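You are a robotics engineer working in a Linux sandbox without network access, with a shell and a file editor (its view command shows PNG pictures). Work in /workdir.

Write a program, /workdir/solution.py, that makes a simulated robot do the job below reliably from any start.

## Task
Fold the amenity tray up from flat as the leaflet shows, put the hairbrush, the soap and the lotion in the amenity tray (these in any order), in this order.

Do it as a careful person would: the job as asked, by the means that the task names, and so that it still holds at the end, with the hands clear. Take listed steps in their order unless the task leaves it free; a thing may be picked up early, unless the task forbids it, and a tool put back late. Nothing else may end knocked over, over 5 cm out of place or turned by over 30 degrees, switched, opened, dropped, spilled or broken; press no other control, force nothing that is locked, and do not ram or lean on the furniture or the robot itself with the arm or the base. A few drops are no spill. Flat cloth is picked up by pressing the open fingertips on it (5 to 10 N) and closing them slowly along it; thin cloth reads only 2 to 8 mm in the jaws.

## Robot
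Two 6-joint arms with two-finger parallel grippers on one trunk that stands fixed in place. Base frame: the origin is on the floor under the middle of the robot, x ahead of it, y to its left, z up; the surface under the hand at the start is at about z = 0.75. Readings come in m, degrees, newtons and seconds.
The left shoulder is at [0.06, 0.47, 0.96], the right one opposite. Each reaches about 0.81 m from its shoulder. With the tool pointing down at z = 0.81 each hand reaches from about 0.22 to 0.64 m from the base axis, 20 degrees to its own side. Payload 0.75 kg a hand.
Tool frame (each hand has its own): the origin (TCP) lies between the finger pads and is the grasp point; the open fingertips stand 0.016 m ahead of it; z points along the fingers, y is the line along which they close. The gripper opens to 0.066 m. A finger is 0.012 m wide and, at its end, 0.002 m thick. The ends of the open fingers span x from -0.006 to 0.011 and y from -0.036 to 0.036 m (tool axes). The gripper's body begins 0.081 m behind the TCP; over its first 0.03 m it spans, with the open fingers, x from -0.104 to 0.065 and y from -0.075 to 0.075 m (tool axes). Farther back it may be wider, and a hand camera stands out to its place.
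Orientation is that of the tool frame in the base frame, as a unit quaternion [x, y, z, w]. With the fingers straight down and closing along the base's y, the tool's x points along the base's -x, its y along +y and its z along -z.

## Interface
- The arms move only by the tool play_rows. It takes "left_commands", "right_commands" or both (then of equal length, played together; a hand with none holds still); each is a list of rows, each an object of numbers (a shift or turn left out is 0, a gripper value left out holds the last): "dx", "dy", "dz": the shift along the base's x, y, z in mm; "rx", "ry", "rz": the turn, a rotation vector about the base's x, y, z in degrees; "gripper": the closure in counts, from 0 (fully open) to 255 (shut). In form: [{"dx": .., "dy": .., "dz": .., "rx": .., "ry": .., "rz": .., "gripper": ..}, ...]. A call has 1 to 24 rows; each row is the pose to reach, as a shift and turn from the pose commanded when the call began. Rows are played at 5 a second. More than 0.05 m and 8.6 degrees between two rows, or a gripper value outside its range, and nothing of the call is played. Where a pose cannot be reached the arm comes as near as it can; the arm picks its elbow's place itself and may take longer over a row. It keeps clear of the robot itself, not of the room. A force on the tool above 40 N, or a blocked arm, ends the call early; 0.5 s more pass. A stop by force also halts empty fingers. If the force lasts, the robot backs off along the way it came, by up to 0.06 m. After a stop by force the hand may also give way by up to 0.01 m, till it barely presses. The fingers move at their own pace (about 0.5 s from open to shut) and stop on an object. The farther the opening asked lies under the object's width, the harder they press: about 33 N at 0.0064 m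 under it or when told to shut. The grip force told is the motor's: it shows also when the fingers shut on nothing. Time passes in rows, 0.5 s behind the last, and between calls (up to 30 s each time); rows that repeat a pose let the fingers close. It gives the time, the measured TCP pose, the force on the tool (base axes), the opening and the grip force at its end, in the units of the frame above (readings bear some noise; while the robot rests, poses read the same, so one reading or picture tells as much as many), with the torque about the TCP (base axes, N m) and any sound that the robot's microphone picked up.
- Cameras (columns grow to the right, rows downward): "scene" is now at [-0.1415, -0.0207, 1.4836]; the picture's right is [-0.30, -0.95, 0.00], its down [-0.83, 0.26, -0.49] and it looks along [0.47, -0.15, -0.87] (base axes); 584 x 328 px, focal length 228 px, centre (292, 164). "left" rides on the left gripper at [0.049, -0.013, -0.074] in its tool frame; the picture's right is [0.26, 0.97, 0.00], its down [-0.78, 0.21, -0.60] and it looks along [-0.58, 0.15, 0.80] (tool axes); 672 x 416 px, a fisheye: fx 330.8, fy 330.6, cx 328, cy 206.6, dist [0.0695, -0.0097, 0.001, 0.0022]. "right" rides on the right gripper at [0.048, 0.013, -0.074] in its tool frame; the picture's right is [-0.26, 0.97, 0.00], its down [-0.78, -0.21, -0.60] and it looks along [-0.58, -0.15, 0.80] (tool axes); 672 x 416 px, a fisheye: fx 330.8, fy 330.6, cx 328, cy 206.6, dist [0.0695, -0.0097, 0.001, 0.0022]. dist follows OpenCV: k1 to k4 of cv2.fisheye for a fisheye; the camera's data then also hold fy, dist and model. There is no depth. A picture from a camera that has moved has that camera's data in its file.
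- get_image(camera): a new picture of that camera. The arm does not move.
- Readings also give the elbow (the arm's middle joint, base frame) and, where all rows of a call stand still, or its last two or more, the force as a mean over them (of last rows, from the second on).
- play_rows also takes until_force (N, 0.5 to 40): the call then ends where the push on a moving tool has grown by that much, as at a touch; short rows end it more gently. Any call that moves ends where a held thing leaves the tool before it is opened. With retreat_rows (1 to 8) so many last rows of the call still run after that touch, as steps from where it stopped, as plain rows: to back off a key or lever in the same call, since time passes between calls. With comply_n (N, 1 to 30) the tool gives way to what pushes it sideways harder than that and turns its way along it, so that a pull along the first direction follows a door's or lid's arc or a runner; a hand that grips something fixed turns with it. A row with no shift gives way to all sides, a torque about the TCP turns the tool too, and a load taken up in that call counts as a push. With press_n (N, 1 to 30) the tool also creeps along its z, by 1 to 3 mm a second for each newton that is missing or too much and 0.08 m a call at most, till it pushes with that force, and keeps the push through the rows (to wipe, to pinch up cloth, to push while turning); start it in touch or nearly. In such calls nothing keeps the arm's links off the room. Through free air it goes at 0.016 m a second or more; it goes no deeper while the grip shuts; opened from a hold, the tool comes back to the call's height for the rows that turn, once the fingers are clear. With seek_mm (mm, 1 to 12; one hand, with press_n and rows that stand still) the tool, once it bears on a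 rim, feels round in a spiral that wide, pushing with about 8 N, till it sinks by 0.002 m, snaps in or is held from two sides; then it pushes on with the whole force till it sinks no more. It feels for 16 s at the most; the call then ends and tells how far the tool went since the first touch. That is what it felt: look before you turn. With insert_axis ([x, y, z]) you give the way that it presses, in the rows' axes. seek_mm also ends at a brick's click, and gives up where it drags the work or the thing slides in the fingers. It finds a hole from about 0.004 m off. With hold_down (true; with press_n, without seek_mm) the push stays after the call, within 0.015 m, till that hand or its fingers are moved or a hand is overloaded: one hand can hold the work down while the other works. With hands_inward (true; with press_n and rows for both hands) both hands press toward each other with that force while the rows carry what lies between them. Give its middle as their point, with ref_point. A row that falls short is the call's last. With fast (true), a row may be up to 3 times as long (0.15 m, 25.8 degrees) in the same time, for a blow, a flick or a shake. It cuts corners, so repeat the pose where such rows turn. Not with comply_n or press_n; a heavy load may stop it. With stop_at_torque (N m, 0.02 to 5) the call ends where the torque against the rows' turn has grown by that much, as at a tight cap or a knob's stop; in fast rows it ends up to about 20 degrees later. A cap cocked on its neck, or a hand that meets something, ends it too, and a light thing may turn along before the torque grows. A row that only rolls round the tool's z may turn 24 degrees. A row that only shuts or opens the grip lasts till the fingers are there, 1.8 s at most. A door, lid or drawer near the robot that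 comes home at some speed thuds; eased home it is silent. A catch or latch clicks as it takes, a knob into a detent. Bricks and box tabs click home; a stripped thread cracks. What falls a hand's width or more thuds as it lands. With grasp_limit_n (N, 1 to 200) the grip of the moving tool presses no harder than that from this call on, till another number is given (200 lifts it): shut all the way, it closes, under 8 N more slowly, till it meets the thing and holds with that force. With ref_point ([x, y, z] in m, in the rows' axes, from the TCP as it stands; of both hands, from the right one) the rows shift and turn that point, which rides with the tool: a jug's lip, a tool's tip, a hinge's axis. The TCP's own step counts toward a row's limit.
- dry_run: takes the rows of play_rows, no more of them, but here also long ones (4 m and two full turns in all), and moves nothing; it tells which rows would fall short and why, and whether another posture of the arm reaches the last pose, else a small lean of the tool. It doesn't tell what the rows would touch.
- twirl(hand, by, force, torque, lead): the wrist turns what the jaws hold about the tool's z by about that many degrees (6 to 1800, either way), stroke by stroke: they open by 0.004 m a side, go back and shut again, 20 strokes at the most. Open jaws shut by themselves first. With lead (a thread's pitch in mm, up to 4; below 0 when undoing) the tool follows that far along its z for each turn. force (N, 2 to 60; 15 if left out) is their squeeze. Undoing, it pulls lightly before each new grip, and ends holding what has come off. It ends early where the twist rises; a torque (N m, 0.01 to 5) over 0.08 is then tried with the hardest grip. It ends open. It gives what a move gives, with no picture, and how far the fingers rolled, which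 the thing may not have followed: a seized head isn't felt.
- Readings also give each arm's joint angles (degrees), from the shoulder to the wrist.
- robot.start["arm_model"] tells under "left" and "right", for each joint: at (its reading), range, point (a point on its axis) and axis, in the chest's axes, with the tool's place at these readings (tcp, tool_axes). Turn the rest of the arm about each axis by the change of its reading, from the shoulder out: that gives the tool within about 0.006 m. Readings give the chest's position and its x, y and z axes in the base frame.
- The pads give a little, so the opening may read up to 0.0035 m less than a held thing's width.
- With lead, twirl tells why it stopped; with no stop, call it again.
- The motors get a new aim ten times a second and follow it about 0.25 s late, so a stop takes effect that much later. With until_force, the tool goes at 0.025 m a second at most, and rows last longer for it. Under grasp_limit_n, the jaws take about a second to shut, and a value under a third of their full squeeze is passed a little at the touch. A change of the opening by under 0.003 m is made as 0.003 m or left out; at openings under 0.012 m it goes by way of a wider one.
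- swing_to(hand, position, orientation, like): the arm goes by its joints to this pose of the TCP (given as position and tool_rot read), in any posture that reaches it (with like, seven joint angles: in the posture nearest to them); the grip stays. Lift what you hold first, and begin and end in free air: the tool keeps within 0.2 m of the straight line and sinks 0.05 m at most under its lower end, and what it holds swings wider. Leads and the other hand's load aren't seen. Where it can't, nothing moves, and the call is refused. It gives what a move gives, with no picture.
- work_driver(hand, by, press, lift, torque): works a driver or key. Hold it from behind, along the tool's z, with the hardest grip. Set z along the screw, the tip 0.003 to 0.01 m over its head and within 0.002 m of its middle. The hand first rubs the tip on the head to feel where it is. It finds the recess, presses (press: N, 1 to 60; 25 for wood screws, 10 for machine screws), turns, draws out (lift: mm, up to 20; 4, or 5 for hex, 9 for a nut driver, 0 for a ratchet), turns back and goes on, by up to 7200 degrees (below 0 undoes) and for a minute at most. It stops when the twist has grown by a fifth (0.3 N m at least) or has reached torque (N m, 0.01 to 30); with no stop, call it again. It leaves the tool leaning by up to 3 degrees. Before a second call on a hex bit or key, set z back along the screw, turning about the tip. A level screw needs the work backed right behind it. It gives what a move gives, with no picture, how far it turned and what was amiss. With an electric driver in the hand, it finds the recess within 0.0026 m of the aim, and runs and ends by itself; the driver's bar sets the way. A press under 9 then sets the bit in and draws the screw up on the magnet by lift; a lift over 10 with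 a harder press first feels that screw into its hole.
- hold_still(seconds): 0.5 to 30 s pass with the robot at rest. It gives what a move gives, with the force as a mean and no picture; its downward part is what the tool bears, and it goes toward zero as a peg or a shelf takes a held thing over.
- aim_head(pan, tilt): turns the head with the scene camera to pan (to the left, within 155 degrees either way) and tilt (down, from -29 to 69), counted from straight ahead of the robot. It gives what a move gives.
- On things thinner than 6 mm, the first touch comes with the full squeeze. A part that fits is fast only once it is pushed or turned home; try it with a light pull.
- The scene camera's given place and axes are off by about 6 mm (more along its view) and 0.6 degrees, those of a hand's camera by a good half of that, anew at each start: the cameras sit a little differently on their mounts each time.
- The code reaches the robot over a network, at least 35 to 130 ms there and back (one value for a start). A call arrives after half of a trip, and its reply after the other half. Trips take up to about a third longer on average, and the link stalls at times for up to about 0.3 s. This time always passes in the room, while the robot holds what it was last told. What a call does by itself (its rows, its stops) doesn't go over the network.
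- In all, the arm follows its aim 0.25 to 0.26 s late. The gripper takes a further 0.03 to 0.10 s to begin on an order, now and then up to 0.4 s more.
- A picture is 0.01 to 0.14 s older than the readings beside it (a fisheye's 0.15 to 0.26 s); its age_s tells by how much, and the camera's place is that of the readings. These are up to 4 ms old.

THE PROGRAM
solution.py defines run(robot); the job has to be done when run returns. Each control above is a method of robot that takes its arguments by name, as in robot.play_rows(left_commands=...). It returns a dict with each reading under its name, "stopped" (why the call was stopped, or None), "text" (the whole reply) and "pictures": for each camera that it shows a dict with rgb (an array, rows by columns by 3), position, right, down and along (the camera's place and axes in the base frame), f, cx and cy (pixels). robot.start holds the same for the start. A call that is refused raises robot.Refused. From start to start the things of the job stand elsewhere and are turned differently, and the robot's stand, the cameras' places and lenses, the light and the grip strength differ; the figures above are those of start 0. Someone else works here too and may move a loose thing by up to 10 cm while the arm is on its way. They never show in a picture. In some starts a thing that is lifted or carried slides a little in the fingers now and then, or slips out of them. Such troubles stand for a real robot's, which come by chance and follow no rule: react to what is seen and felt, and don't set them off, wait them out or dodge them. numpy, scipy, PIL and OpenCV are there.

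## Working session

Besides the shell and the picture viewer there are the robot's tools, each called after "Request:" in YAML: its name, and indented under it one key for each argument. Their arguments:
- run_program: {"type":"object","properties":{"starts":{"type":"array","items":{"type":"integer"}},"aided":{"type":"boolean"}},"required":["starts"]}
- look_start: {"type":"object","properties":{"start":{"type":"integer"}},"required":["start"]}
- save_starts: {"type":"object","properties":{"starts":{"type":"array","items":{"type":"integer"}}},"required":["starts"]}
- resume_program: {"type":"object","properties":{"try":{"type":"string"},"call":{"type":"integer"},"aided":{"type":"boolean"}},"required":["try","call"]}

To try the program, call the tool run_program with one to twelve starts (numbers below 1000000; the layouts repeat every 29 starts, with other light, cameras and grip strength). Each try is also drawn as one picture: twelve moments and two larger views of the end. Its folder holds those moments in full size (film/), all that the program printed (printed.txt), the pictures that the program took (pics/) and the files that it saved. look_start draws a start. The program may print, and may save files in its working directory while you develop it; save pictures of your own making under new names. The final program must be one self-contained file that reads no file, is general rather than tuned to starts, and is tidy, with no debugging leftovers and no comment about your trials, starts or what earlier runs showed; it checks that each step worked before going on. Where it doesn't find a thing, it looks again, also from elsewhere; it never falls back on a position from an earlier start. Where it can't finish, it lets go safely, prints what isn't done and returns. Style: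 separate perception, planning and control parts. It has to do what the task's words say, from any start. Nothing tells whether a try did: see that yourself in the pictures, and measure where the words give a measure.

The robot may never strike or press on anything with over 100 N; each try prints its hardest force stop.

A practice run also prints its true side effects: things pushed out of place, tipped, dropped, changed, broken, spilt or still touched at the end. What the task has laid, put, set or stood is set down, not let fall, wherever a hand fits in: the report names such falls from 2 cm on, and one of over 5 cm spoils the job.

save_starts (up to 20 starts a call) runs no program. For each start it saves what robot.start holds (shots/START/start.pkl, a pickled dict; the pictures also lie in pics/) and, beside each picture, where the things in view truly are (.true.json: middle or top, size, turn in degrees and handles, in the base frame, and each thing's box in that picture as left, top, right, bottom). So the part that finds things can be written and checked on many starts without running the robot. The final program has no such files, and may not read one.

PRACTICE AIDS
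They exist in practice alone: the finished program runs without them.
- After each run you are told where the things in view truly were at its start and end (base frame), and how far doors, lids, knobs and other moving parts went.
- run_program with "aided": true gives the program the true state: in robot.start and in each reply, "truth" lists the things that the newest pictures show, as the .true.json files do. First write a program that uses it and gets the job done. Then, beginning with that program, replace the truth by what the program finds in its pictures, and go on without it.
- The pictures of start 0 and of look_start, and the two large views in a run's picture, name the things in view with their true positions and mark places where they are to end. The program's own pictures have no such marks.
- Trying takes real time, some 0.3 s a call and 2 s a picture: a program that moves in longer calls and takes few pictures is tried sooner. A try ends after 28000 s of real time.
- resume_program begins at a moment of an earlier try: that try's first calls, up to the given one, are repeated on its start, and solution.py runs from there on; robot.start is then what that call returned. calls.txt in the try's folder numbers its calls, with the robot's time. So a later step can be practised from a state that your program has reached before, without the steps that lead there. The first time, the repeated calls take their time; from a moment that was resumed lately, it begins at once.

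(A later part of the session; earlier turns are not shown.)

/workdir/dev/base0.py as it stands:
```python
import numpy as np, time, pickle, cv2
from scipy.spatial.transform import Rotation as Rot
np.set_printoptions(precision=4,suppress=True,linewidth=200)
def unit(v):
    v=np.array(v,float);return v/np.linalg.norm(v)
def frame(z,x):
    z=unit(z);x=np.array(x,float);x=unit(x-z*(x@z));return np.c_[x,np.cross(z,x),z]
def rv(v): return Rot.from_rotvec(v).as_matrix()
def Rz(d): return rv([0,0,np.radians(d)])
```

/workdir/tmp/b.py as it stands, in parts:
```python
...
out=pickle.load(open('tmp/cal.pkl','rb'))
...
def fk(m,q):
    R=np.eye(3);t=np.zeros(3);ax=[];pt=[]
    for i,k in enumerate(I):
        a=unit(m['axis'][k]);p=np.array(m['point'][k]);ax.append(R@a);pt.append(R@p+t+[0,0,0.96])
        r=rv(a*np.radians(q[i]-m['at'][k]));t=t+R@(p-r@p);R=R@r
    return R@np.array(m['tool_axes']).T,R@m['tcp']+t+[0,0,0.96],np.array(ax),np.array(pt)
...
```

```bash
cd /workdir
cat > tmp/c.py <<'E'
exec(open('tmp/b.py').read().split('for run,')[0])
np.set_printoptions(precision=2)
for run,(am,D) in out.items():
  for h in('left','right'):
    m=am[h];S=[d for d in D if d[0]==h];X=[];prev=None
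    def ik(p,R,q):
        q=q.copy()
        for _ in range(8):
            Rf,tf,ax,pt=fk(m,q);J=np.r_[np.cross(ax,tf-pt).T,ax.T];q+=np.degrees(np.linalg.solve(J,np.r_[p-tf,Rot.from_matrix(R@Rf.T).as_rotvec()]))
        return q
    for _,r,p,R,t,_,cmd in S:
        q=np.array(r[h+'_joint angles'])[I];Rf,tf,ax,pt=fk(m,q);qc=ik(*cmd,q)
        masses=[(1,0.8,(pt[1]+pt[2]*2)/3),(2,0.32,pt[2]*0.65+pt[4]*.35),(3,0.41,pt[2]*.15+pt[4]*.85),(4,0.12,pt[4]+Rf[:,2]*0.045),(5,0.65,tf+Rf@[-0.008,0,-0.11])]
        g=np.array([sum(ms*np.cross(c-pt[j],[0,0,-9.81])@ax[j] for l,ms,c in masses if l>=j) for j in range(6)])
        J=np.r_[np.cross(ax,tf-pt).T,ax.T];tau=J.T@np.r_[r[h+'_wrist_force'],r[h+'_moment']]
        if prev is not None:
            qp=ik(cmd[0]*.9+prev[0]*.1,rv(Rot.from_matrix(prev[1]@cmd[1].T).as_rotvec()*.1)@cmd[1],qc);X.append((q-qc,g,qc-qp,tau))
        prev=cmd
    X=np.array(X);print(run,h)
    for j in range(6):
        A=np.c_[np.ones(len(X)),X[:,1,j],np.tanh(X[:,2,j]/0.1)];x=np.linalg.lstsq(A,X[:,0,j],rcond=1e-3)[0]
        B=np.c_[np.ones(len(X)),X[:,1,j],X[:,3,j]];y=np.linalg.lstsq(B,X[:,0,j],rcond=1e-3)[0]
        print('  ',j,x,(X[:,0,j]-A@x).std().round(2),'|',y,(X[:,0,j]-B@y).std().round(2),X[:,1,j].mean().round(2))
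    if run==22 and h=='left':
        for j in(0,1,2,4):o=np.argsort(X[:,2,j])[::2];print(X[o,2,j]);print(X[o,0,j])
E
python3 tmp/c.py
```

```text
22 left
   0 [-0.01  0.   -0.15] 0.11 | [0.   0.   0.05] 0.18 0.0
   1 [ 0.46  0.08 -0.63] 0.19 | [ 3.02 -0.27 -0.19] 0.56 7.5
   2 [-1.29  0.55 -0.43] 0.27 | [-1.95  0.74  0.32] 0.27 3.32
   3 [ 0.04  0.62 -0.12] 0.16 | [ 0.01  1.15 -0.29] 0.19 0.05
   4 [ 0.05  0.04 -0.13] 0.21 | [ 0.03  0.24 -0.12] 0.22 0.06
   5 [-0.02 -1.65 -0.34] 0.21 | [-0.03 -0.18  5.91] 0.28 0.0
[-1.72 -1.33 -1.11 -0.96 -0.8  -0.67 -0.28  0.1   0.59  0.85  0.91  1.09  1.25  2.06]
[ 0.21  0.15  0.02  0.17  0.09  0.34  0.23 -0.27 -0.21 -0.09 -0.27  0.08 -0.09 -0.18]
[-2.21 -1.59 -1.24 -1.06 -0.68 -0.24  0.41  0.55  1.05  1.54  1.79  2.44  2.55  2.85]
[1.64 1.62 1.47 1.7  2.02 1.09 0.38 0.43 0.15 0.49 0.39 0.53 0.61 0.61]
[-6.84 -5.55 -3.41 -2.46 -1.98 -1.53 -1.38 -0.13  0.39  1.06  1.34  2.03  2.85  3.87]
[ 0.71  0.9   1.04  1.44  1.17  0.98  1.02  0.39  0.13  0.37  0.07 -0.23 -0.03  0.11]
[-5.08 -4.15 -2.68 -2.25 -0.99 -0.18  0.94  1.07  1.85  2.24  2.45  3.09  3.99  5.93]
[ 0.24  0.35  0.25  0.48 -0.01 -0.23  0.21 -0.15 -0.26  0.04 -0.21 -0.23 -0.75  0.02]
22 right
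   0 [-0.04  0.   -0.16] 0.08 | [-0.04  0.    0.17] 0.17 0.0
   1 [ 1.29 -0.02 -0.62] 0.28 | [ 4.14 -0.4   0.2 ] 0.6 7.58
   2 [-2.21  0.84 -0.35] 0.2 | [-1.1   0.5   0.31] 0.22 3.39
   3 [ 0.    0.8  -0.08] 0.15 | [ 0.02  1.18 -0.05] 0.16 -0.02
   4 [-0.09  0.53 -0.11] 0.17 | [-0.16  1.33 -0.04] 0.18 0.09
   5 [-0.04  1.65 -0.22] 0.16 | [-0.08  5.91  3.86] 0.23 0.0
51 left
   0 [-0.    0.   -0.15] 0.1 | [0.01 0.   0.23] 0.15 0.0
   1 [ 0.29  0.11 -0.67] 0.17 | [ 3.07 -0.27 -0.3 ] 0.58 7.5
   2 [-0.24  0.22 -0.46] 0.27 | [-0.64  0.33  0.4 ] 0.2 3.32
   3 [-0.01  0.62 -0.14] 0.14 | [-0.04  1.22  0.09] 0.18 0.04
   4 [-0.01  0.7  -0.13] 0.22 | [-0.03  0.89 -0.12] 0.23 0.06
   5 [ 0.04 -3.1  -0.4 ] 0.18 | [  0.05 -10.21   5.33] 0.31 0.0
51 right
   0 [-0.02  0.   -0.17] 0.09 | [-0.01  0.    0.28] 0.17 0.0
   1 [ 0.98  0.03 -0.63] 0.32 | [ 3.71 -0.36  0.64] 0.57 7.58
   2 [ 0.09  0.15 -0.39] 0.21 | [ 1.99 -0.42  0.38] 0.2 3.39
   3 [-0.08  0.25 -0.18] 0.17 | [-0.05  1.1   0.11] 0.22 -0.02
   4 [-0.09  0.69 -0.07] 0.2 | [-0.13  1.12 -0.04] 0.21 0.09
   5 [ 0.09 -4.67 -0.16] 0.25 | [ 0.08 -2.48  3.55] 0.26 0.0
```

```bash
cd /workdir; cat dev/base0.py - > solution.py <<'E'
I=[0,1,3,4,5,6]
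def fk(m,q):
    R=np.eye(3);t=np.zeros(3);ax=[];pt=[]
    for i,k in enumerate(I):
        a=unit(m['axis'][k]);p=np.array(m['point'][k]);ax.append(R@a);pt.append(R@p+t+[0,0,0.96])
        r=rv(a*np.radians(q[i]-m['at'][k]));t=t+R@(p-r@p);R=R@r
    return R@np.array(m['tool_axes']).T,R@m['tcp']+t+[0,0,0.96],np.array(ax),np.array(pt)
def ik(m,p,R,q):
    q=q.copy()
    for _ in range(8):
        Rf,tf,ax,pt=fk(m,q);J=np.r_[np.cross(ax,tf-pt).T,ax.T];q+=np.degrees(np.linalg.solve(J,np.r_[p-tf,Rot.from_matrix(R@Rf.T).as_rotvec()]))
    return q
def run(robot):
    log=[];h='left';m=robot.start['arm_model'][h];D=frame([0,0,-1],[-1,0,0]);cmd=[None,None]
    def swing(p,R):
        cmd[:]=np.array(p),R
        r=robot.swing_to(hand=h,position=list(map(float,p)),orientation=Rot.from_matrix(R).as_quat().tolist())
        q=ik(m,cmd[0],R,np.array(r[h+'_joint angles'])[I]);log.append(('swing',[q],r));return q
    def go(qs,tag,g=255,**k):
        rows=[]
        for q in qs:
            R,p,_,_=fk(m,q);rows.append(dict(zip(['dx','dy','dz','rx','ry','rz'],map(float,np.r_[(p-cmd[0])*1000,Rot.from_matrix(R@cmd[1].T).as_rotvec(degrees=True)])),gripper=g))
        r=robot.play_rows(left_commands=rows,**k);cmd[:]=p,R;log.append((tag,[x.copy() for x in qs],r));return r
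    for P in ([0.42,0.10,0.86],[0.40,0.33,0.86]):
        q=swing(P,D)
        for s in [0]*3+[1]*12+[-1]*16+[1]*14+[0]*3:
            q=q+s*0.2;go([q],'small')
        for s in [-1,-1,-1,1,1,1,-1,-1]:
            qs=[q+s*0.3*(i+1) for i in range(8)];q=qs[-1];go(qs,'ramp')
    q=swing([0.42,0.28,0.80],D)
    for z in list(np.arange(0.795,0.745,-0.003)):
        q=ik(m,np.array([0.42,0.28,z]),D,q);r=go([q],'press')
    for d in [2,4,6,8,10,14,18,22,18,14,10,6,2,-2,-6,-10]:
        q=ik(m,np.array([0.42+d/1000*0.88,0.28-d/1000*0.47,z]),D,q);r=go([q],'radial')
    for d in [2,4,6,8,10,14,18,22,18,14,10,6,2,-2,-6,-10]:
        q=ik(m,np.array([0.42+d/1000*0.47,0.28+d/1000*0.88,z]),D,q);r=go([q],'tang')
    for z in list(np.arange(0.75,0.795,0.003)):
        q=ik(m,np.array([0.42,0.28,z]),D,q);r=go([q],'release')
    pickle.dump((log,m),open('log.pkl','wb'))
E
```

```text
(no output)
```

Request:
run_program:
  starts: [22]
  aided: true

```text
start 22: the program ran to its end; ended at 168 s after 180 calls; force stops 1, the hardest at 43 N; side effects: none; picture: runs/005_start22/film.png
truly, at the start (base frame, m): amenity tray middle [0.337, 0.013, 0.751], turned 85.0 degrees; hairbrush middle [0.303, -0.313, 0.768], turned -116.0 degrees; amenity tray inside top [0.333, 0.013, 0.753], turned 85.0 degrees; soap middle [0.395, -0.314, 0.769], turned -116.0 degrees; lotion middle [0.355, -0.394, 0.795], turned -116.0 degrees; amenity tray front wall middle [0.42, 0.006, 0.751], turned to -0.0 degrees (shut 90.0, open 0.0); amenity tray back wall middle [0.255, 0.02, 0.751], turned to -0.0 degrees (shut 90.0, open 0.0); amenity tray right outer wall middle [0.347, 0.135, 0.751], turned to 0.0 degrees (shut 90.0, open 0.0); amenity tray left outer wall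 middle [0.328, -0.109, 0.751], turned to 0.0 degrees (shut 90.0, open 0.0); amenity tray right front ear middle [0.429, 0.127, 0.751], turned to 0.0 degrees (shut 90.0, open 0.0); amenity tray right wall top middle [0.349, 0.162, 0.751], turned to -0.0 degrees (shut 90.0, open 0.0); amenity tray left front ear middle [0.409, -0.114, 0.751], turned to -0.0 degrees (shut 90.0, open 0.0); amenity tray right back ear middle [0.266, 0.14, 0.751], turned to -0.0 degrees (shut 90.0, open 0.0); amenity tray left wall top middle [0.325, -0.136, 0.751], turned to -0.0 degrees (shut 90.0, open 0.0); amenity tray left back ear middle [0.246, -0.101, 0.751], turned to 0.0 degrees (shut 90.0, open 0.0); toiletries board middle [0.346, -0.334, 0.754], turned -116.0 degrees
truly, at the end (base frame, m): amenity tray middle [0.337, 0.013, 0.751], turned 85.0 degrees; hairbrush middle [0.303, -0.313, 0.768], turned -116.0 degrees; amenity tray inside top [0.333, 0.013, 0.753], turned 85.0 degrees; soap middle [0.395, -0.314, 0.769], turned -116.0 degrees; lotion middle [0.355, -0.394, 0.795], turned -116.0 degrees; amenity tray right inner wall middle [0.352, 0.189, 0.751], turned to -0.0 degrees (shut 90.0, open 0.0); amenity tray right wall top middle [0.349, 0.162, 0.751], turned to -0.0 degrees (shut 90.0, open 0.0); amenity tray right front ear middle [0.429, 0.127, 0.751], turned to 0.0 degrees (shut 90.0, open 0.0); amenity tray right outer wall middle [0.347, 0.135, 0.751], turned to 0.0 degrees (shut 90.0, open 0.0); left desk drawer middle [0.416, 0.235, 0.628], slid to 0.0 (shut 0.0, open 0.36); amenity tray right back ear middle [0.266, 0.14, 0.751], turned to -0.0 degrees (shut 90.0, open 0.0); toiletries board middle [0.346, -0.334, 0.754], turned -116.0 degrees; folding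 leaflet middle [0.571, -0.286, 0.883], turned -92.0 degrees; surface spray bottle trigger middle [0.52, -0.595, 0.93], turned to -0.0 degrees (shut 0.0, open 20.0); amenity tray front wall middle [0.42, 0.006, 0.751], turned to -0.0 degrees (shut 90.0, open 0.0); amenity tray back wall middle [0.255, 0.02, 0.751], turned to -0.0 degrees (shut 90.0, open 0.0)
truly, parts that move: amenity tray front wall turns from 90 (shut) to 0 (open) degrees: -0 at the start, -0 to -0 on the way, -0 at the end; amenity tray back wall turns from 90 (shut) to 0 (open) degrees: -0 at the start, -0 to -0 on the way, -0 at the end; amenity tray right outer wall turns from 90 (shut) to 0 (open) degrees: 0 at the start, 0 to 0 on the way, 0 at the end; amenity tray left outer wall turns from 90 (shut) to 0 (open) degrees: 0 at the start, 0 to 0 on the way, 0 at the end; amenity tray right front ear turns from 90 (shut) to 0 (open) degrees: 0 at the start, 0 to 0 on the way, 0 at the end; amenity tray right wall top turns from 90 (shut) to 0 (open) degrees: -0 at the start, -0 to -0 on the way, -0 at the end; amenity tray left front ear turns from 90 (shut) to 0 (open) degrees: -0 at the start, -0 to -0 on the way, -0 at the end; amenity tray right back ear turns from 90 (shut) to 0 (open) degrees: -0 at the start, -0 to -0 on the way, -0 at the end
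```

```bash
cd /workdir; cat > tmp/plot.py <<'E'
import cv2,numpy as np
COL=[(200,0,0),(0,0,220),(0,150,0),(0,140,255),(160,0,160),(0,0,0),(180,180,0),(120,120,120)]
def plot(series,title='',w=600,h=260,equal=False):
    im=np.full((h,w,3),255,np.uint8)
    S=[np.c_[np.arange(len(s)),s] if np.ndim(s)==1 else np.array(s,float) for s in series]
    A=np.vstack(S);lo=np.nanmin(A,0);hi=np.nanmax(A,0)+1e-9
    if equal:
        k=max((hi-lo)/[w-50,h-35]);hi=lo+k*np.array([w-50,h-35])
    f=lambda p:(int(45+(p[0]-lo[0])/(hi[0]-lo[0])*(w-50)),int(h-18-(p[1]-lo[1])/(hi[1]-lo[1])*(h-35)))
    for ax in(0,1):
        st=10**np.floor(np.log10((hi[ax]-lo[ax])/3));st*=(1 if (hi[ax]-lo[ax])/st<9 else 2 if (hi[ax]-lo[ax])/st<18 else 5)
        for v in np.arange(np.ceil(lo[ax]/st)*st,hi[ax],st):
            a,b=lo.copy(),hi.copy();a[ax]=b[ax]=v;cv2.line(im,f(a),f(b),(225,225,225))
            cv2.putText(im,f'{v:.4g}' if abs(v)>1e-9 else '0',(2,f(a)[1]+4) if ax else (f(a)[0]-8,h-4),0,0.35,(0,0,0))
    for k,s in enumerate(S):
        P=[f(p) for p in s if np.isfinite(p).all()]
        for a,b in zip(P,P[1:]):cv2.line(im,a,b,COL[k%8],1,cv2.LINE_AA)
        for a in P:cv2.circle(im,a,1,COL[k%8],-1)
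    cv2.putText(im,title,(60,12),0,0.45,(0,0,0));return im
def grid(ims,cols,out='tmp/m.png'):
    while len(ims)%cols:ims.append(ims[0]*0+255)
    cv2.imwrite(out,np.vstack([np.hstack(ims[i:i+cols]) for i in range(0,len(ims),cols)]))
E
cat > tmp/d.py <<'E'
exec(open('solution.py').read());exec(open('tmp/plot.py').read())
log,m=pickle.load(open('runs/005_start22/log.pkl','rb'))
L=[l for l in log[:57]]
qc=np.array([l[1][-1] for l in L]);qm=np.array([np.array(l[2]['left_joint angles'])[I] for l in L])
grid([plot([qc[:,j],qm[:,j]],f'j{j}') for j in range(6)],2)
np.set_printoptions(precision=1)
for t,qs,r in log[114:]:
    p=fk(m,qs[-1])[1];print(t[:3],p*1000,np.array(r['left_position'])*1000,r['left_wrist_force'],np.array(r['left_joint angles'])[I]-qs[-1],r['stopped'] or '')
    if r['stopped']:print(r['text'][:300]);break
E
python3 tmp/d.py
```

```text
swi [420. 280. 800.] [413.3 284.3 794.6] [-2.6, 2.1, 2.0] [ 0.1  0.2  1.  -0.4  0.1  0. ] 
pre [420. 280. 795.] [414.4 284.  789.5] [-2.9, 0.6, 0.5] [ 0.1  0.4  0.8 -0.4 -0.   0.1] 
pre [420. 280. 792.] [414.6 283.8 786.8] [-1.5, 1.6, 0.7] [ 0.1  0.3  0.7 -0.4  0.   0.1] 
pre [420. 280. 789.] [415.  283.5 784.1] [-2.3, 1.5, 1.3] [ 0.1  0.4  0.7 -0.4  0.1  0.2] 
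pre [420. 280. 786.] [415.8 283.1 781.3] [-1.3, 0.9, 0.9] [ 0.1  0.3  0.6 -0.4 -0.1  0.2] 
pre [420. 280. 783.] [416.  282.9 779.2] [-0.3, 1.1, 1.5] [ 0.1  0.2  0.6 -0.4 -0.   0.2] 
pre [420. 280. 780.] [416.  282.8 776. ] [-0.4, 1.4, 1.0] [ 0.1  0.3  0.5 -0.4  0.   0.2] 
pre [420. 280. 777.] [416.2 282.8 772.6] [-0.5, 1.0, 1.1] [ 0.1  0.4  0.5 -0.4 -0.1  0.2] 
pre [420. 280. 774.] [416.4 282.8 769.4] [-1.3, 1.7, 1.2] [ 0.1  0.4  0.5 -0.4 -0.   0.2] 
pre [420. 280. 771.] [416.3 282.8 766.6] [-0.8, 1.2, 1.6] [ 0.1  0.4  0.4 -0.4  0.   0.2] 
pre [420. 280. 768.] [416.6 282.5 765.6] [-1.2, 1.0, 4.9] [ 0.1  0.2  0.4 -0.4  0.2  0.2] 
pre [420. 280. 765.] [416.7 282.5 765.5] [-4.0, 4.4, 10.9] [ 0.1 -0.2  0.4 -0.4  0.7  0.2] 
pre [420. 280. 762.] [416.8 282.5 765.4] [-6.7, 4.0, 17.9] [ 0.1 -0.7  0.4 -0.5  1.1  0.2] 
pre [420. 280. 759.] [416.9 282.5 765.3] [-10.0, 6.3, 23.3] [ 0.1 -1.1  0.4 -0.5  1.5  0.2] 
pre [420. 280. 756.] [417.  282.5 765.3] [-11.3, 7.7, 29.4] [ 0.1 -1.5  0.4 -0.5  1.8  0.2] 
pre [420. 280. 753.] [417.  282.6 765.2] [-13.0, 8.0, 35.4] [ 0.1 -1.9  0.4 -0.5  2.3  0.2] 
pre [420. 280. 750.] [416.1 280.2 765.7] [-0.9, 1.1, 0.3] [ 0.4 -2.4  0.2 -0.3  2.8  0.2] stopped in row 1 (left hand): the force on the tool passed its limit at 43 N (the readings are from after the stop); the commanded pose is now the measured one
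clock: 129.2
left_position: [0.4161, 0.2802, 0.7657]
left_tool_rot: [0.003, 1.0, 0.005, -0.004]
left_wrist_force: [-0.9, 1.1, 0.3]
left_moment: [-0.05, 0.0, 0.01]
left_gripper_width: 0.0
left_grasp_force: 0.1
left_joint angles: [28.2, 30.7, 0.0, 107.0, -0.3, 43.0, 28.0]
left_elbow: [0.2398, 0.3728, 
```

View /workdir/tmp/m.png

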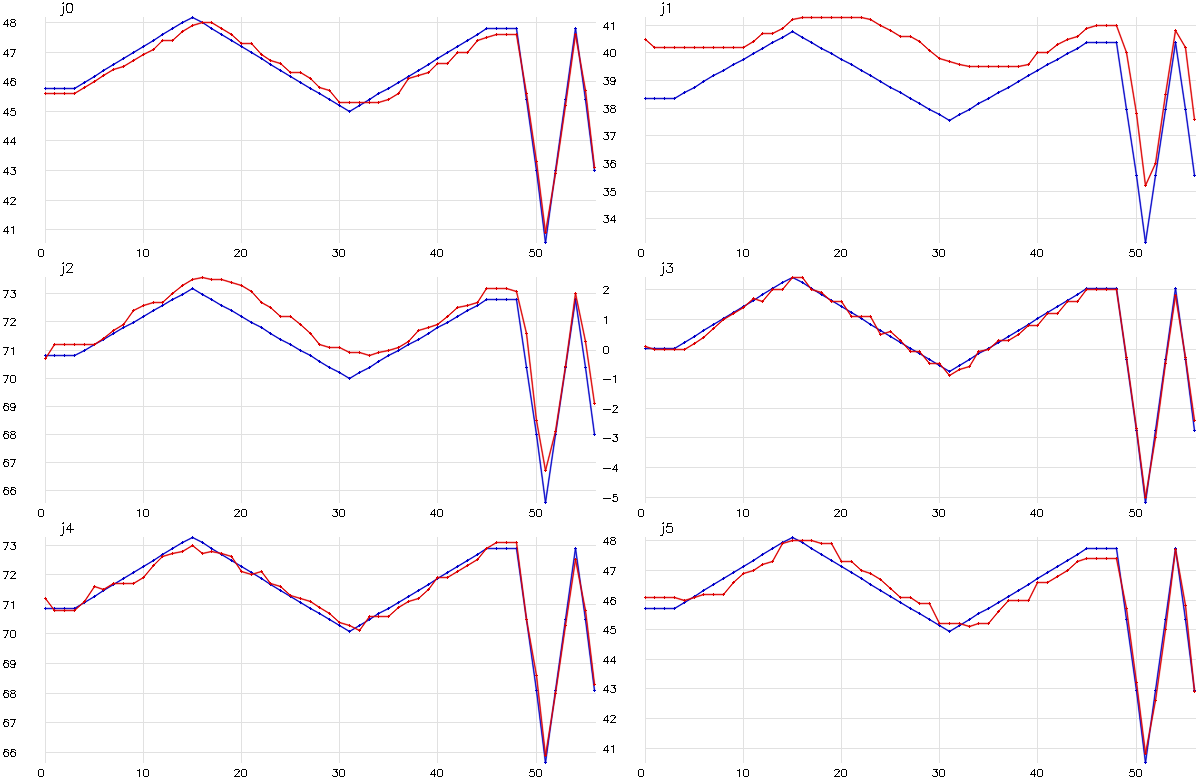

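```bash
cd /workdir
cat > tmp/d.py <<'E'
exec(open('runs/005_start22/solution.py').read());exec(open('tmp/plot.py').read())
from scipy.optimize import least_squares
log,m=pickle.load(open('runs/005_start22/log.pkl','rb'))
def grav(m,q):
    Rf,tf,ax,pt=fk(m,q)
    masses=[(1,0.8,(pt[1]+pt[2]*2)/3),(2,0.32,pt[2]*0.65+pt[4]*.35),(3,0.41,pt[2]*.15+pt[4]*.85),(4,0.12,pt[4]+Rf[:,2]*0.045),(5,0.65,tf+Rf@[-0.008,0,-0.11])]
    return np.array([sum(ms*np.cross(c-pt[j],[0,0,-9.81])@ax[j] for l,ms,c in masses if l>=j) for j in range(6)])
def item(m,h,t,qs,r):
    q=np.array(r[h+'_joint angles'])[I];q=ik(m,np.array(r[h+'_position']),fk(m,q)[0],q);Rf,tf,ax,pt=fk(m,q)
    return (t,qs,q,grav(m,q),np.r_[np.cross(ax,tf-pt).T*1000/57.3,ax.T*2])
D=[item(m,'left',*l) for l in log[:124]]
for run in(22,51):
    lg,am=pickle.load(open(f'runs/004_start{run}/log.pkl','rb'));prev=None
    for l in lg:
        if l['tag']!='cal':continue
        h=l['hand'];q=np.array(l['r'][h+'_joint angles'])[I];c=l['cmd']
        if prev is None or prev['hand']!=h: D.append(item(am[h],h,'swing',[q],l['r']))
        else:
            p=prev['cmd'];qs=[]
            for s in np.linspace(0,0.9,10):q=ik(am[h],c[0]*(1-s)+p[0]*s,rv(Rot.from_matrix(p[1]@c[1].T).as_rotvec()*s)@c[1],q);qs.insert(0,q)
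            D.append(item(am[h],h,'cal',qs,l['r']))
        prev=l
def res(x):
    E=[]
    for t,qs,qm,g,J in D:
        if t!='swing':
            f=x[6:12]+np.r_[0,x[12:14],0,0,0]*abs(g)
            for c in qs:q=np.clip(q,c+x[:6]*g-f,c+x[:6]*g+f)
            E.append(J@(qm-q))
        q=qm
    return np.array(E)
x0=np.array([0,.14,.17,.7,.7,0,.2,.6,.4,.12,.12,.3,0,0])
o=least_squares(lambda x:np.r_[res(x).ravel(),(x-x0)*2],x0,loss='soft_l1');print(o.x);E=res(o.x);print(E[:120].std(0),E[120:].std(0))
grid([plot(E.T[:3],'xyz',1200),plot(E.T[3:]/2,'rot',1200)],1)
E
python3 tmp/d.py
```

```text
[ 0.      0.1578  0.1602  0.7766  0.444  -0.0467  0.1925  0.1588  0.3685  0.1694  0.0804  0.2899  0.0758  0.0202]
[0.5076 0.4933 0.5348 0.2855 0.2818 0.2879] [0.6371 0.5881 0.616  0.2645 0.2776 0.3617]
```

View /workdir/tmp/m.png

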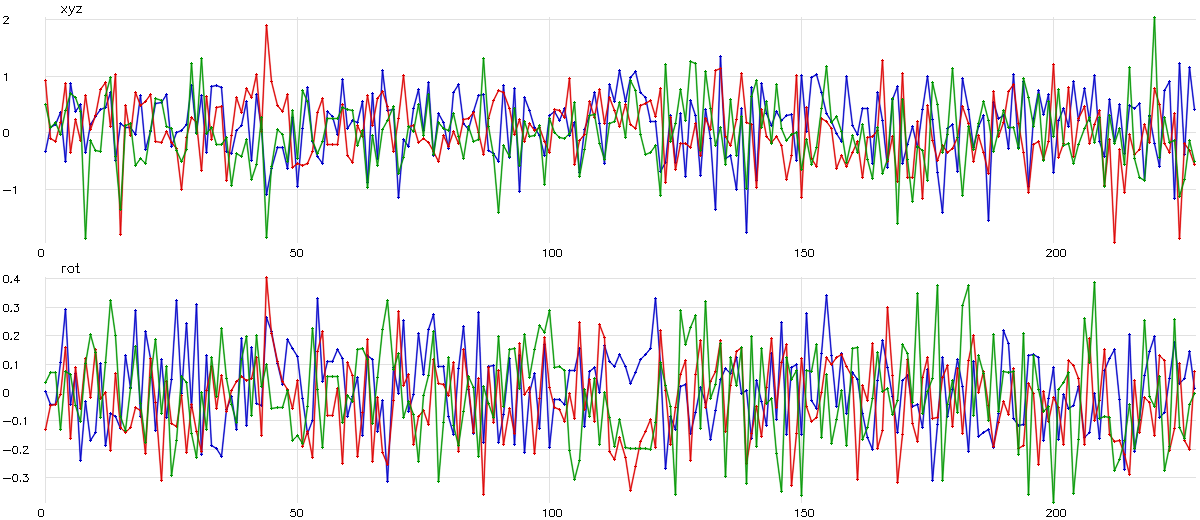

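```bash
cd /workdir
cat dev/base0.py - > solution.py <<'E'
def run(robot):
    log=[]
    def swing(h,p,R): return robot.swing_to(hand=h,position=list(map(float,p)),orientation=Rot.from_matrix(R).as_quat().tolist())
    swing('left',[0.42,0.33,0.85],frame([0,0,-1],[-1,0,0]))
    swing('left',[0.36,0.33,0.795],frame([-0.3,0,-1],[-1,0,0]))
    swing('right',[0.33,0.0,0.9],frame([0,0,-1],[-1,0,0]))
    swing('right',[0.335,0.06,0.795],frame([0,0.5,-1],[0,1,0]))
    for g in (0,50,100,150,200,255):
        r=robot.play_rows(left_commands=[{'gripper':g}]*5,right_commands=[{'gripper':g}]*5)
        for h in('left','right'): log.append((h,r,dict(robot.get_image(camera=h)['pictures'][h])))
    pickle.dump(log,open('log.pkl','wb'))
E
```

```text
(no output)
```

Request:
run_program:
  starts: [22]
  aided: true

```text
start 22: the program ran to its end; ended at 18 s after 22 calls; force stops 0; side effects: none; picture: runs/006_start22/film.png
truly, at the start (base frame, m): amenity tray middle [0.337, 0.013, 0.751], turned 85.0 degrees; hairbrush middle [0.303, -0.313, 0.768], turned -116.0 degrees; amenity tray inside top [0.333, 0.013, 0.753], turned 85.0 degrees; soap middle [0.395, -0.314, 0.769], turned -116.0 degrees; lotion middle [0.355, -0.394, 0.795], turned -116.0 degrees; amenity tray front wall middle [0.42, 0.006, 0.751], turned to -0.0 degrees (shut 90.0, open 0.0); amenity tray back wall middle [0.255, 0.02, 0.751], turned to -0.0 degrees (shut 90.0, open 0.0); amenity tray right outer wall middle [0.347, 0.135, 0.751], turned to 0.0 degrees (shut 90.0, open 0.0); amenity tray left outer wall middle [0.328, -0.109, 0.751], turned to 0.0 degrees (shut 90.0, open 0.0); amenity tray right front ear middle [0.429, 0.127, 0.751], turned to 0.0 degrees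 (shut 90.0, open 0.0); amenity tray right wall top middle [0.349, 0.162, 0.751], turned to -0.0 degrees (shut 90.0, open 0.0); amenity tray left front ear middle [0.409, -0.114, 0.751], turned to -0.0 degrees (shut 90.0, open 0.0); amenity tray right back ear middle [0.266, 0.14, 0.751], turned to -0.0 degrees (shut 90.0, open 0.0); amenity tray left wall top middle [0.325, -0.136, 0.751], turned to -0.0 degrees (shut 90.0, open 0.0); amenity tray left back ear middle [0.246, -0.101, 0.751], turned to 0.0 degrees (shut 90.0, open 0.0); toiletries board middle [0.346, -0.334, 0.754], turned -116.0 degrees
truly, at the end (base frame, m): amenity tray middle [0.337, 0.013, 0.751], turned 85.0 degrees; hairbrush middle [0.303, -0.313, 0.768], turned -116.0 degrees; soap middle [0.395, -0.314, 0.769], turned -116.0 degrees; lotion middle [0.355, -0.394, 0.795], turned -116.0 degrees; amenity tray right outer wall middle [0.347, 0.135, 0.751], turned to 0.0 degrees (shut 90.0, open 0.0); amenity tray back wall middle [0.255, 0.02, 0.751], turned to -0.0 degrees (shut 90.0, open 0.0); amenity tray right back ear middle [0.266, 0.14, 0.751], turned to -0.0 degrees (shut 90.0, open 0.0); amenity tray right wall top middle [0.349, 0.162, 0.751], turned to -0.0 degrees (shut 90.0, open 0.0); amenity tray front wall middle [0.42, 0.006, 0.751], turned to -0.0 degrees (shut 90.0, open 0.0); amenity tray right front ear middle [0.429, 0.127, 0.751], turned to 0.0 degrees (shut 90.0, open 0.0); amenity tray right inner wall middle [0.352, 0.189, 0.751], turned to -0.0 degrees (shut 90.0, open 0.0); amenity tray left outer wall middle [0.328, -0.109, 0.751], turned to 0.0 degrees (shut 90.0, open 0.0); amenity tray left back ear middle [0.246, -0.101, 0.751], turned to 0.0 degrees (shut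 90.0, open 0.0); amenity tray left front ear middle [0.409, -0.114, 0.751], turned to -0.0 degrees (shut 90.0, open 0.0); amenity tray left wall top middle [0.325, -0.136, 0.751], turned to -0.0 degrees (shut 90.0, open 0.0); left desk drawer middle [0.416, 0.235, 0.628], slid to 0.0 (shut 0.0, open 0.36)
truly, parts that move: amenity tray front wall turns from 90 (shut) to 0 (open) degrees: -0 at the start, -0 to -0 on the way, -0 at the end; amenity tray back wall turns from 90 (shut) to 0 (open) degrees: -0 at the start, -0 to -0 on the way, -0 at the end; amenity tray right outer wall turns from 90 (shut) to 0 (open) degrees: 0 at the start, 0 to 0 on the way, 0 at the end; amenity tray left outer wall turns from 90 (shut) to 0 (open) degrees: 0 at the start, 0 to 0 on the way, 0 at the end; amenity tray right front ear turns from 90 (shut) to 0 (open) degrees: 0 at the start, 0 to 0 on the way, 0 at the end; amenity tray right wall top turns from 90 (shut) to 0 (open) degrees: -0 at the start, -0 to -0 on the way, -0 at the end; amenity tray left front ear turns from 90 (shut) to 0 (open) degrees: -0 at the start, -0 to -0 on the way, -0 at the end; amenity tray right back ear turns from 90 (shut) to 0 (open) degrees: -0 at the start, -0 to -0 on the way, -0 at the end
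```

```bash
cd /workdir; python3 - <<'E'
import pickle,cv2,numpy as np,sys
log=pickle.load(open('runs/006_start22/log.pkl','rb'))
print([(r[h+'_gripper_width']) for h,r,p in log])
g=lambda im:(255*(im/255.)**0.5).astype(np.uint8)[...,::-1].copy()
cv2.imwrite('tmp/m.png',np.vstack([np.hstack([g(log[i][2]['rgb'])[90:] for i in r]) for r in((0,1),(6,7))]))
E
```

```text
[0.0661, 0.0661, 0.0529, 0.0529, 0.04, 0.04, 0.0269, 0.0269, 0.014, 0.014, 0.0, 0.0]
```

View /workdir/tmp/m.png

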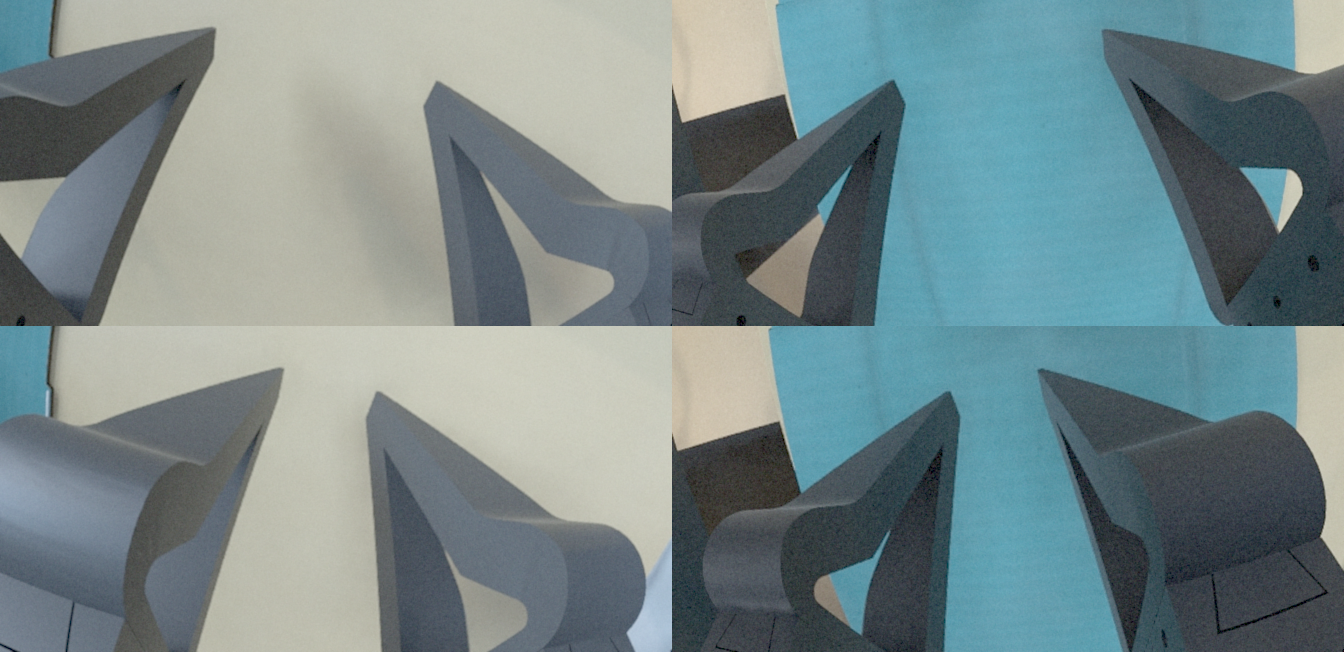

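```bash
cd /workdir; cat > dev/p1_geometry.py <<'E'
"""Folds the roll-end amenity tray and packs the hairbrush, the soap and the lotion into it.

Lengths are in millimetres and angles in degrees, except at the robot's interface.
"""
import itertools
from dataclasses import dataclass, field, replace

import cv2
import numpy as np
from scipy.ndimage import map_coordinates
from scipy.optimize import least_squares
from scipy.spatial.transform import Rotation

# ======================================================================================
# Geometry
# ======================================================================================

X, Y, Z = np.eye(3)


def vec(*values):
    return np.array(values, float)


def unit(v):
    v = np.asarray(v, float)
    return v / (np.linalg.norm(v, axis=-1, keepdims=True) + 1e-12)


def sind(angle):
    return np.sin(np.radians(angle))


def cosd(angle):
    return np.cos(np.radians(angle))


def bearing(x, y):
    return np.degrees(np.arctan2(y, x))


def wrap(angle, period=360.0):
    return (angle + period / 2) % period - period / 2


def turn(rotation_vector):
    """The matrix of a rotation vector."""
    return cv2.Rodrigues(np.radians(np.asarray(rotation_vector, float)))[0]


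def turn_of(matrix):
    """The rotation vector of a matrix."""
    return Rotation.from_matrix(matrix).as_rotvec(degrees=True)


def axes_from(z, x):
    """Axes with the given z, and with x as near to the given one as it can be."""
    z = unit(z)
    x = unit(x - z * np.dot(x, z))
    return np.column_stack([x, np.cross(z, x), z])


class Pose:
    """A rigid placement: axes R and origin p."""

    def __init__(self, R=None, p=(0, 0, 0)):
        self.R = np.eye(3) if R is None else R
        self.p = np.array(p, float)

    @staticmethod
    def level(x, y, z, yaw):
        return Pose(turn(Z * yaw), (x, y, z))

    @staticmethod
    def about(point, rotation_vector):
        R = turn(rotation_vector)
        return Pose(R, point - R @ point)

    def __matmul__(self, other):
        return Pose(self.R @ other.R, self.R @ other.p + self.p)

    def __call__(self, points):
        return np.asarray(points, float) @ self.R.T + self.p

    def inverse(self):
        return Pose(self.R.T, -self.R.T @ self.p)

    def shifted(self, by):
        return Pose(self.R, self.p + by)

    def nudged(self, step):
        """Shifted by step[:3] and turned about its own origin by step[3:6]."""
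        return Pose(turn(step[3:6]) @ self.R, self.p + step[:3])

    def step_to(self, other):
        return np.r_[other.p - self.p, turn_of(other.R @ self.R.T)]

    @property
    def yaw(self):
        return bearing(self.R[0, 0], self.R[1, 0])


# ======================================================================================
# Models of the robot
# ======================================================================================

JOINTS = [0, 1, 3, 4, 5, 6]
TIP_AHEAD = 16.0
FULL_OPENING = 66.0
TOOL_IN_LINK = np.array([[0, 0, 1], [0, 1, 0], [-1, 0, 0]], float)


@dataclass
class Chain:
    """An arm's kinematics. Poses are those of the tool's axes at the fingertips."""
    sense: float
    shoulder: Pose
    lengths: np.ndarray
    zero: np.ndarray
    limits: np.ndarray

    @staticmethod
    def from_model(model, chest):
        points = (np.array(model["point"]) + chest) * 1000
        tcp = (np.array(model["tcp"]) + chest) * 1000
        upper, fore, hand = points[3] - points[1], points[5] - points[3], tcp - points[5]
        lean = bearing(upper[2], np.dot(upper, np.cross(model["axis"][1], Z))) - model["at"][1]
        lengths = np.linalg.norm([upper, fore, hand], axis=1) + [0, 0, TIP_AHEAD]
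        return Chain(np.sign(model["axis"][0][2]), Pose(p=points[1]), lengths,
                     vec(0, lean, -90 - lean, 0, 0, 0), np.array(model["range"])[JOINTS])

    def links(self, joints):
        """The fingertips' pose, and each joint's axis and a point on it."""
        q = joints + self.zero
        s = self.sense
        waist = self.shoulder.R @ turn(Z * s * q[0])
        elbow = self.shoulder.p + waist @ vec(sind(q[1]), 0, cosd(q[1])) * self.lengths[0]
        forearm = waist @ turn(Y * (q[1] + q[2])) @ turn(X * s * q[3])
        wrist = elbow + forearm[:, 0] * self.lengths[1]
        hand = forearm @ turn(Y * q[4]) @ turn(X * s * q[5])
        axes = [s * waist[:, 2], waist[:, 1], waist[:, 1], s * forearm[:, 0], forearm[:, 1], s * hand[:, 0]]
        points = [self.shoulder.p, self.shoulder.p, elbow, wrist, wrist, wrist]
        return Pose(hand @ TOOL_IN_LINK, wrist + hand[:, 0] * self.lengths[2]), np.array(axes), np.array(points)

    def pose(self, joints):
        return self.links(joints)[0]

    def solve(self, pose):
        """The joint angles for a pose, elbow up; an arm that falls short comes out straight."""
        local = self.shoulder.inverse() @ pose
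        wrist = local.p - local.R[:, 2] * self.lengths[2]
        a, b = self.lengths[:2]
        span = np.clip(np.linalg.norm(wrist), 100, a + b - 1e-6)
        heading = bearing(wrist[0], wrist[1])
        rise = bearing(np.hypot(wrist[0], wrist[1]), wrist[2])
        lean = 90 - rise - np.degrees(np.arccos((a * a + span * span - b * b) / (2 * a * span)))
        pitch = np.degrees(np.arccos((b * b + span * span - a * a) / (2 * b * span))) - rise
        M = (turn(Z * heading) @ turn(Y * pitch)).T @ local.R @ TOOL_IN_LINK.T
        bend = np.degrees(np.arccos(np.clip(M[0, 0], -1, 1)))
        s = self.sense
        return vec(s * heading, lean, pitch - lean, s * bearing(-M[2, 0], M[1, 0]), bend,
                   s * bearing(M[0, 2], M[0, 1])) - self.zero

    def spare_reach(self, pose):
        wrist = pose.p - pose.R[:, 2] * self.lengths[2]
        return self.lengths[:2].sum() - np.linalg.norm(wrist - self.shoulder.p)

    def loads(self, joints):
        """The joints' torques from gravity (N m), and their torques per newton at the fingertips."""
        tip, axes, points = self.links(joints)
        shoulder, elbow, wrist = points[1:4]
        masses = [(1, 0.80, (shoulder + 2 * elbow) / 3), (2, 0.32, 0.65 * elbow + 0.35 * wrist),
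                  (3, 0.41, 0.15 * elbow + 0.85 * wrist), (4, 0.12, wrist + 45 * tip.R[:, 2]),
                  (5, 0.65, tip((-8, 0, -126)))]
        gravity = np.zeros(6)
        for link, mass, centre in masses:
            lever = (centre - points) / 1000
            torque = 9.81 * mass * (lever[:, 0] * axes[:, 1] - lever[:, 1] * axes[:, 0])
            gravity[:link + 1] += torque[:link + 1]
        return gravity, np.cross(axes, tip.p - points) / 1000

    def corrected(self, errors):
        """The chain with errors of its joints' zeros (6), its mounting (5) and its two long links."""
        return replace(self, zero=self.zero + errors[:6],
                       shoulder=self.shoulder.nudged(np.r_[errors[6:11], 0]),
                       lengths=self.lengths + np.r_[errors[11:13], 0])


E
cat > tmp/e.py <<'E'
exec(open('dev/p1_geometry.py').read())
import pickle
np.set_printoptions(precision=2,suppress=True,linewidth=200)
out=pickle.load(open('tmp/cal.pkl','rb'))
def proj(p,cam,Xs):
    c=cam.inverse()(Xs);r=np.hypot(c[...,0],c[...,1])+1e-12;th=np.arctan2(r,c[...,2]);k=p['dist'];t2=th*th
    d=th*(1+t2*(k[0]+t2*(k[1]+t2*(k[2]+t2*k[3]))))/r
    return np.stack([p['f']*d*c[...,0]+p['cx'],p['fy']*d*c[...,1]+p['cy']],-1)
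def readpose(r,h):
    R=Rotation.from_quat(r[h+'_tool_rot']).as_matrix();return Pose(R,np.array(r[h+'_position'])*1000+16*R[:,2])
def campose(p): return Pose(Rotation.from_matrix(np.c_[p['right'],p['down'],p['along']]).as_matrix(),np.array(p['position'])*1000)
if __name__=='__main__':
  for h in('left','right'):
    A=[];B=[]
    for s in range(29):
        d=pickle.load(open(f'shots/{s}/start.pkl','rb'));ch=Chain.from_model(d['arm_model'][h],np.array([0,0,.96]));P=readpose(d,h)
        p=d['pictures'][h];A.append(np.r_[ch.lengths,ch.zero[1],ch.solve(P)-np.array(d['arm_model'][h]['at'])[JOINTS],p['f'],p['cx'],p['cy']]);B.append(Pose().step_to(P.inverse()@campose(p)))
    print(np.mean(A,0),np.std(A,0),np.mean(B,0),np.std(B,0),sep='\n')
  M={}
  for run,(am,D) in out.items():
   for h in('left','right'):
    ch=Chain.from_model(am[h],np.array([0,0,.96]));S=[d for d in D if d[0]==h]
    Ps=[readpose(d[1],h) for d in S];Cs=[campose(d[2]) for d in S]
    A=np.vstack([np.c_[P.R,np.eye(3)] for P in Ps]);b=np.concatenate([c.p-P.p for c,P in zip(Cs,Ps)]);x=np.linalg.lstsq(A,b,rcond=None)[0];print(run,h,x,(b-A@x).std())
    mount=Pose().nudged(np.mean([Pose().step_to(P.inverse()@c) for P,c in zip(Ps,Cs)],0));T=[Pose(d[3],d[4]*1000) for d in S]
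    sig=np.r_[2,2,2,3,2,3,1,1,1,.1,.1,.7,.7,3,3,3,.4,.4,.4]
    for name,qs in(('tcp',[ch.solve(P) for P in Ps]),('cam',[ch.solve(Pose(c.R@mount.R.T,P.p)) for c,P in zip(Cs,Ps)]),('jnt',[np.array(d[1][h+'_joint angles'])[JOINTS] for d in S])):
        def res(x):
            c=ch.corrected(x);mi=mount.nudged(x[13:]).inverse();return np.array([c.pose(q).step_to(t@mi) for q,t in zip(qs,T)])
        o=least_squares(lambda x:np.r_[(res(x)/[.3,.3,.3,.07,.07,.07]).ravel(),x/sig],np.zeros(19),loss='soft_l1');print('  ',name,np.median(abs(res(o.x)),0)*1.48,o.x)
        if name=='cam':M[run,h]=mount.nudged(o.x[13:])
  pickle.dump({k:(v.R,v.p) for k,v in M.items()},open('tmp/mounts.pkl','wb'))
E
python3 tmp/e.py
```

```text
[305.84 300.   215.75  11.23   0.02   0.01  -0.02  -0.04  -0.     0.03 330.8  328.   206.6 ]
[0.03 0.04 0.02 0.01 0.02 0.04 0.07 0.04 0.06 0.04 0.   0.   0.  ]
[ 48.56 -13.01 -89.87 -31.17 -23.98  72.42]
[0.91 0.83 0.2  0.06 0.06 0.06]
[305.85 300.01 215.74  11.23   0.    -0.01   0.02  -0.03  -0.03   0.03 330.8  328.   206.6 ]
[0.03 0.04 0.03 0.01 0.02 0.04 0.06 0.04 0.05 0.03 0.   0.   0.  ]
[ 48.82  12.82 -90.46 -25.7  -33.37 100.84]
[0.83 0.71 0.33 0.08 0.06 0.06]
22 left [ 48.54 -12.89 -90.03  -1.42  -0.06  -0.18] 0.16112039274603338
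   tcp [0.24 0.38 0.23 0.08 0.11 0.07] [-0.66 -0.21  0.17  2.28 -0.29 -3.44 -0.78  2.87 -0.17 -0.05 -0.1   0.6   0.8  -1.26  1.83  5.91 -0.13 -0.24  0.02]
   cam [0.24 0.35 0.23 0.07 0.07 0.07] [-0.67 -0.24  0.18  2.3  -0.31 -3.46 -0.74  2.83 -0.23 -0.05 -0.07  0.6   0.76 -1.25  1.81  5.96 -0.15 -0.24  0.02]
   jnt [0.41 0.45 0.2  0.1  0.09 0.06] [-0.64 -0.25  0.16  2.3  -0.31 -3.36 -0.21  2.49 -0.67 -0.   -0.11  0.48  0.17 -1.3   1.71  5.59 -0.12 -0.28  0.02]
22 right [ 48.52  12.86 -89.95  -0.86   0.56   0.65] 0.1509060045605974
   tcp [0.24 0.34 0.25 0.06 0.07 0.04] [ 0.78  0.53 -0.15 -2.5  -0.17  0.92 -1.81  1.03  0.3  -0.04 -0.3   0.67  0.79  1.5   0.38  0.97  0.13 -0.28  0.02]
   cam [0.25 0.35 0.28 0.06 0.07 0.06] [ 0.78  0.5  -0.16 -2.5  -0.11  0.91 -1.63  1.17  0.25 -0.07 -0.25  0.72  0.73  1.58  0.41  0.83  0.13 -0.33  0.02]
   jnt [0.25 0.54 0.45 0.1  0.08 0.1 ] [ 0.8   0.57 -0.06 -2.47 -0.23  0.95 -1.28  1.49 -0.16 -0.   -0.35  0.65  0.53  1.63  0.41  0.37  0.13 -0.33  0.02]
51 left [ 48.53 -12.87 -89.87  -0.07   1.36   0.02] 0.15528921794247236
   tcp [0.11 0.38 0.25 0.06 0.06 0.07] [-0.69 -0.2   0.13  2.27 -0.32 -3.28 -0.77  2.42 -0.01 -0.04 -0.05  0.12  0.48 -2.72 -2.17 -0.2  -0.04 -0.05  0.07]
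   cam [0.12 0.39 0.25 0.05 0.04 0.07] [-0.72 -0.19  0.11  2.26 -0.33 -3.3  -1.13  2.43 -0.16 -0.05 -0.09  0.07  0.51 -2.77 -2.17 -0.19 -0.05 -0.02  0.08]
   jnt [0.39 0.47 0.32 0.07 0.05 0.1 ] [-0.66 -0.28  0.28  2.25 -0.34 -3.18 -0.39  2.18 -0.34 -0.07 -0.06  0.3   0.44 -2.76 -2.23 -0.1  -0.05 -0.1   0.07]
51 right [ 48.72  12.9  -90.05   0.69   0.79   0.51] 0.16359161830605112
   tcp [0.25 0.34 0.2  0.1  0.1  0.08] [ 0.79  0.31 -0.15 -2.5  -0.04  0.86 -1.84  0.9  -0.34 -0.14 -0.24  0.97  0.85  1.13 -1.75 -6.69  0.27  0.15  0.04]
   cam [0.24 0.34 0.2  0.07 0.09 0.07] [ 0.81  0.31 -0.08 -2.53 -0.11  0.89 -1.76  1.09 -0.   -0.15 -0.29  0.86  0.86  1.12 -1.8  -6.72  0.24  0.17  0.04]
   jnt [0.4  0.42 0.37 0.08 0.12 0.08] [ 0.8   0.28 -0.05 -2.47 -0.12  0.91 -1.65  1.05 -0.01 -0.15 -0.28  1.18  0.63  1.17 -1.82 -6.32  0.26  0.13  0.04]
```

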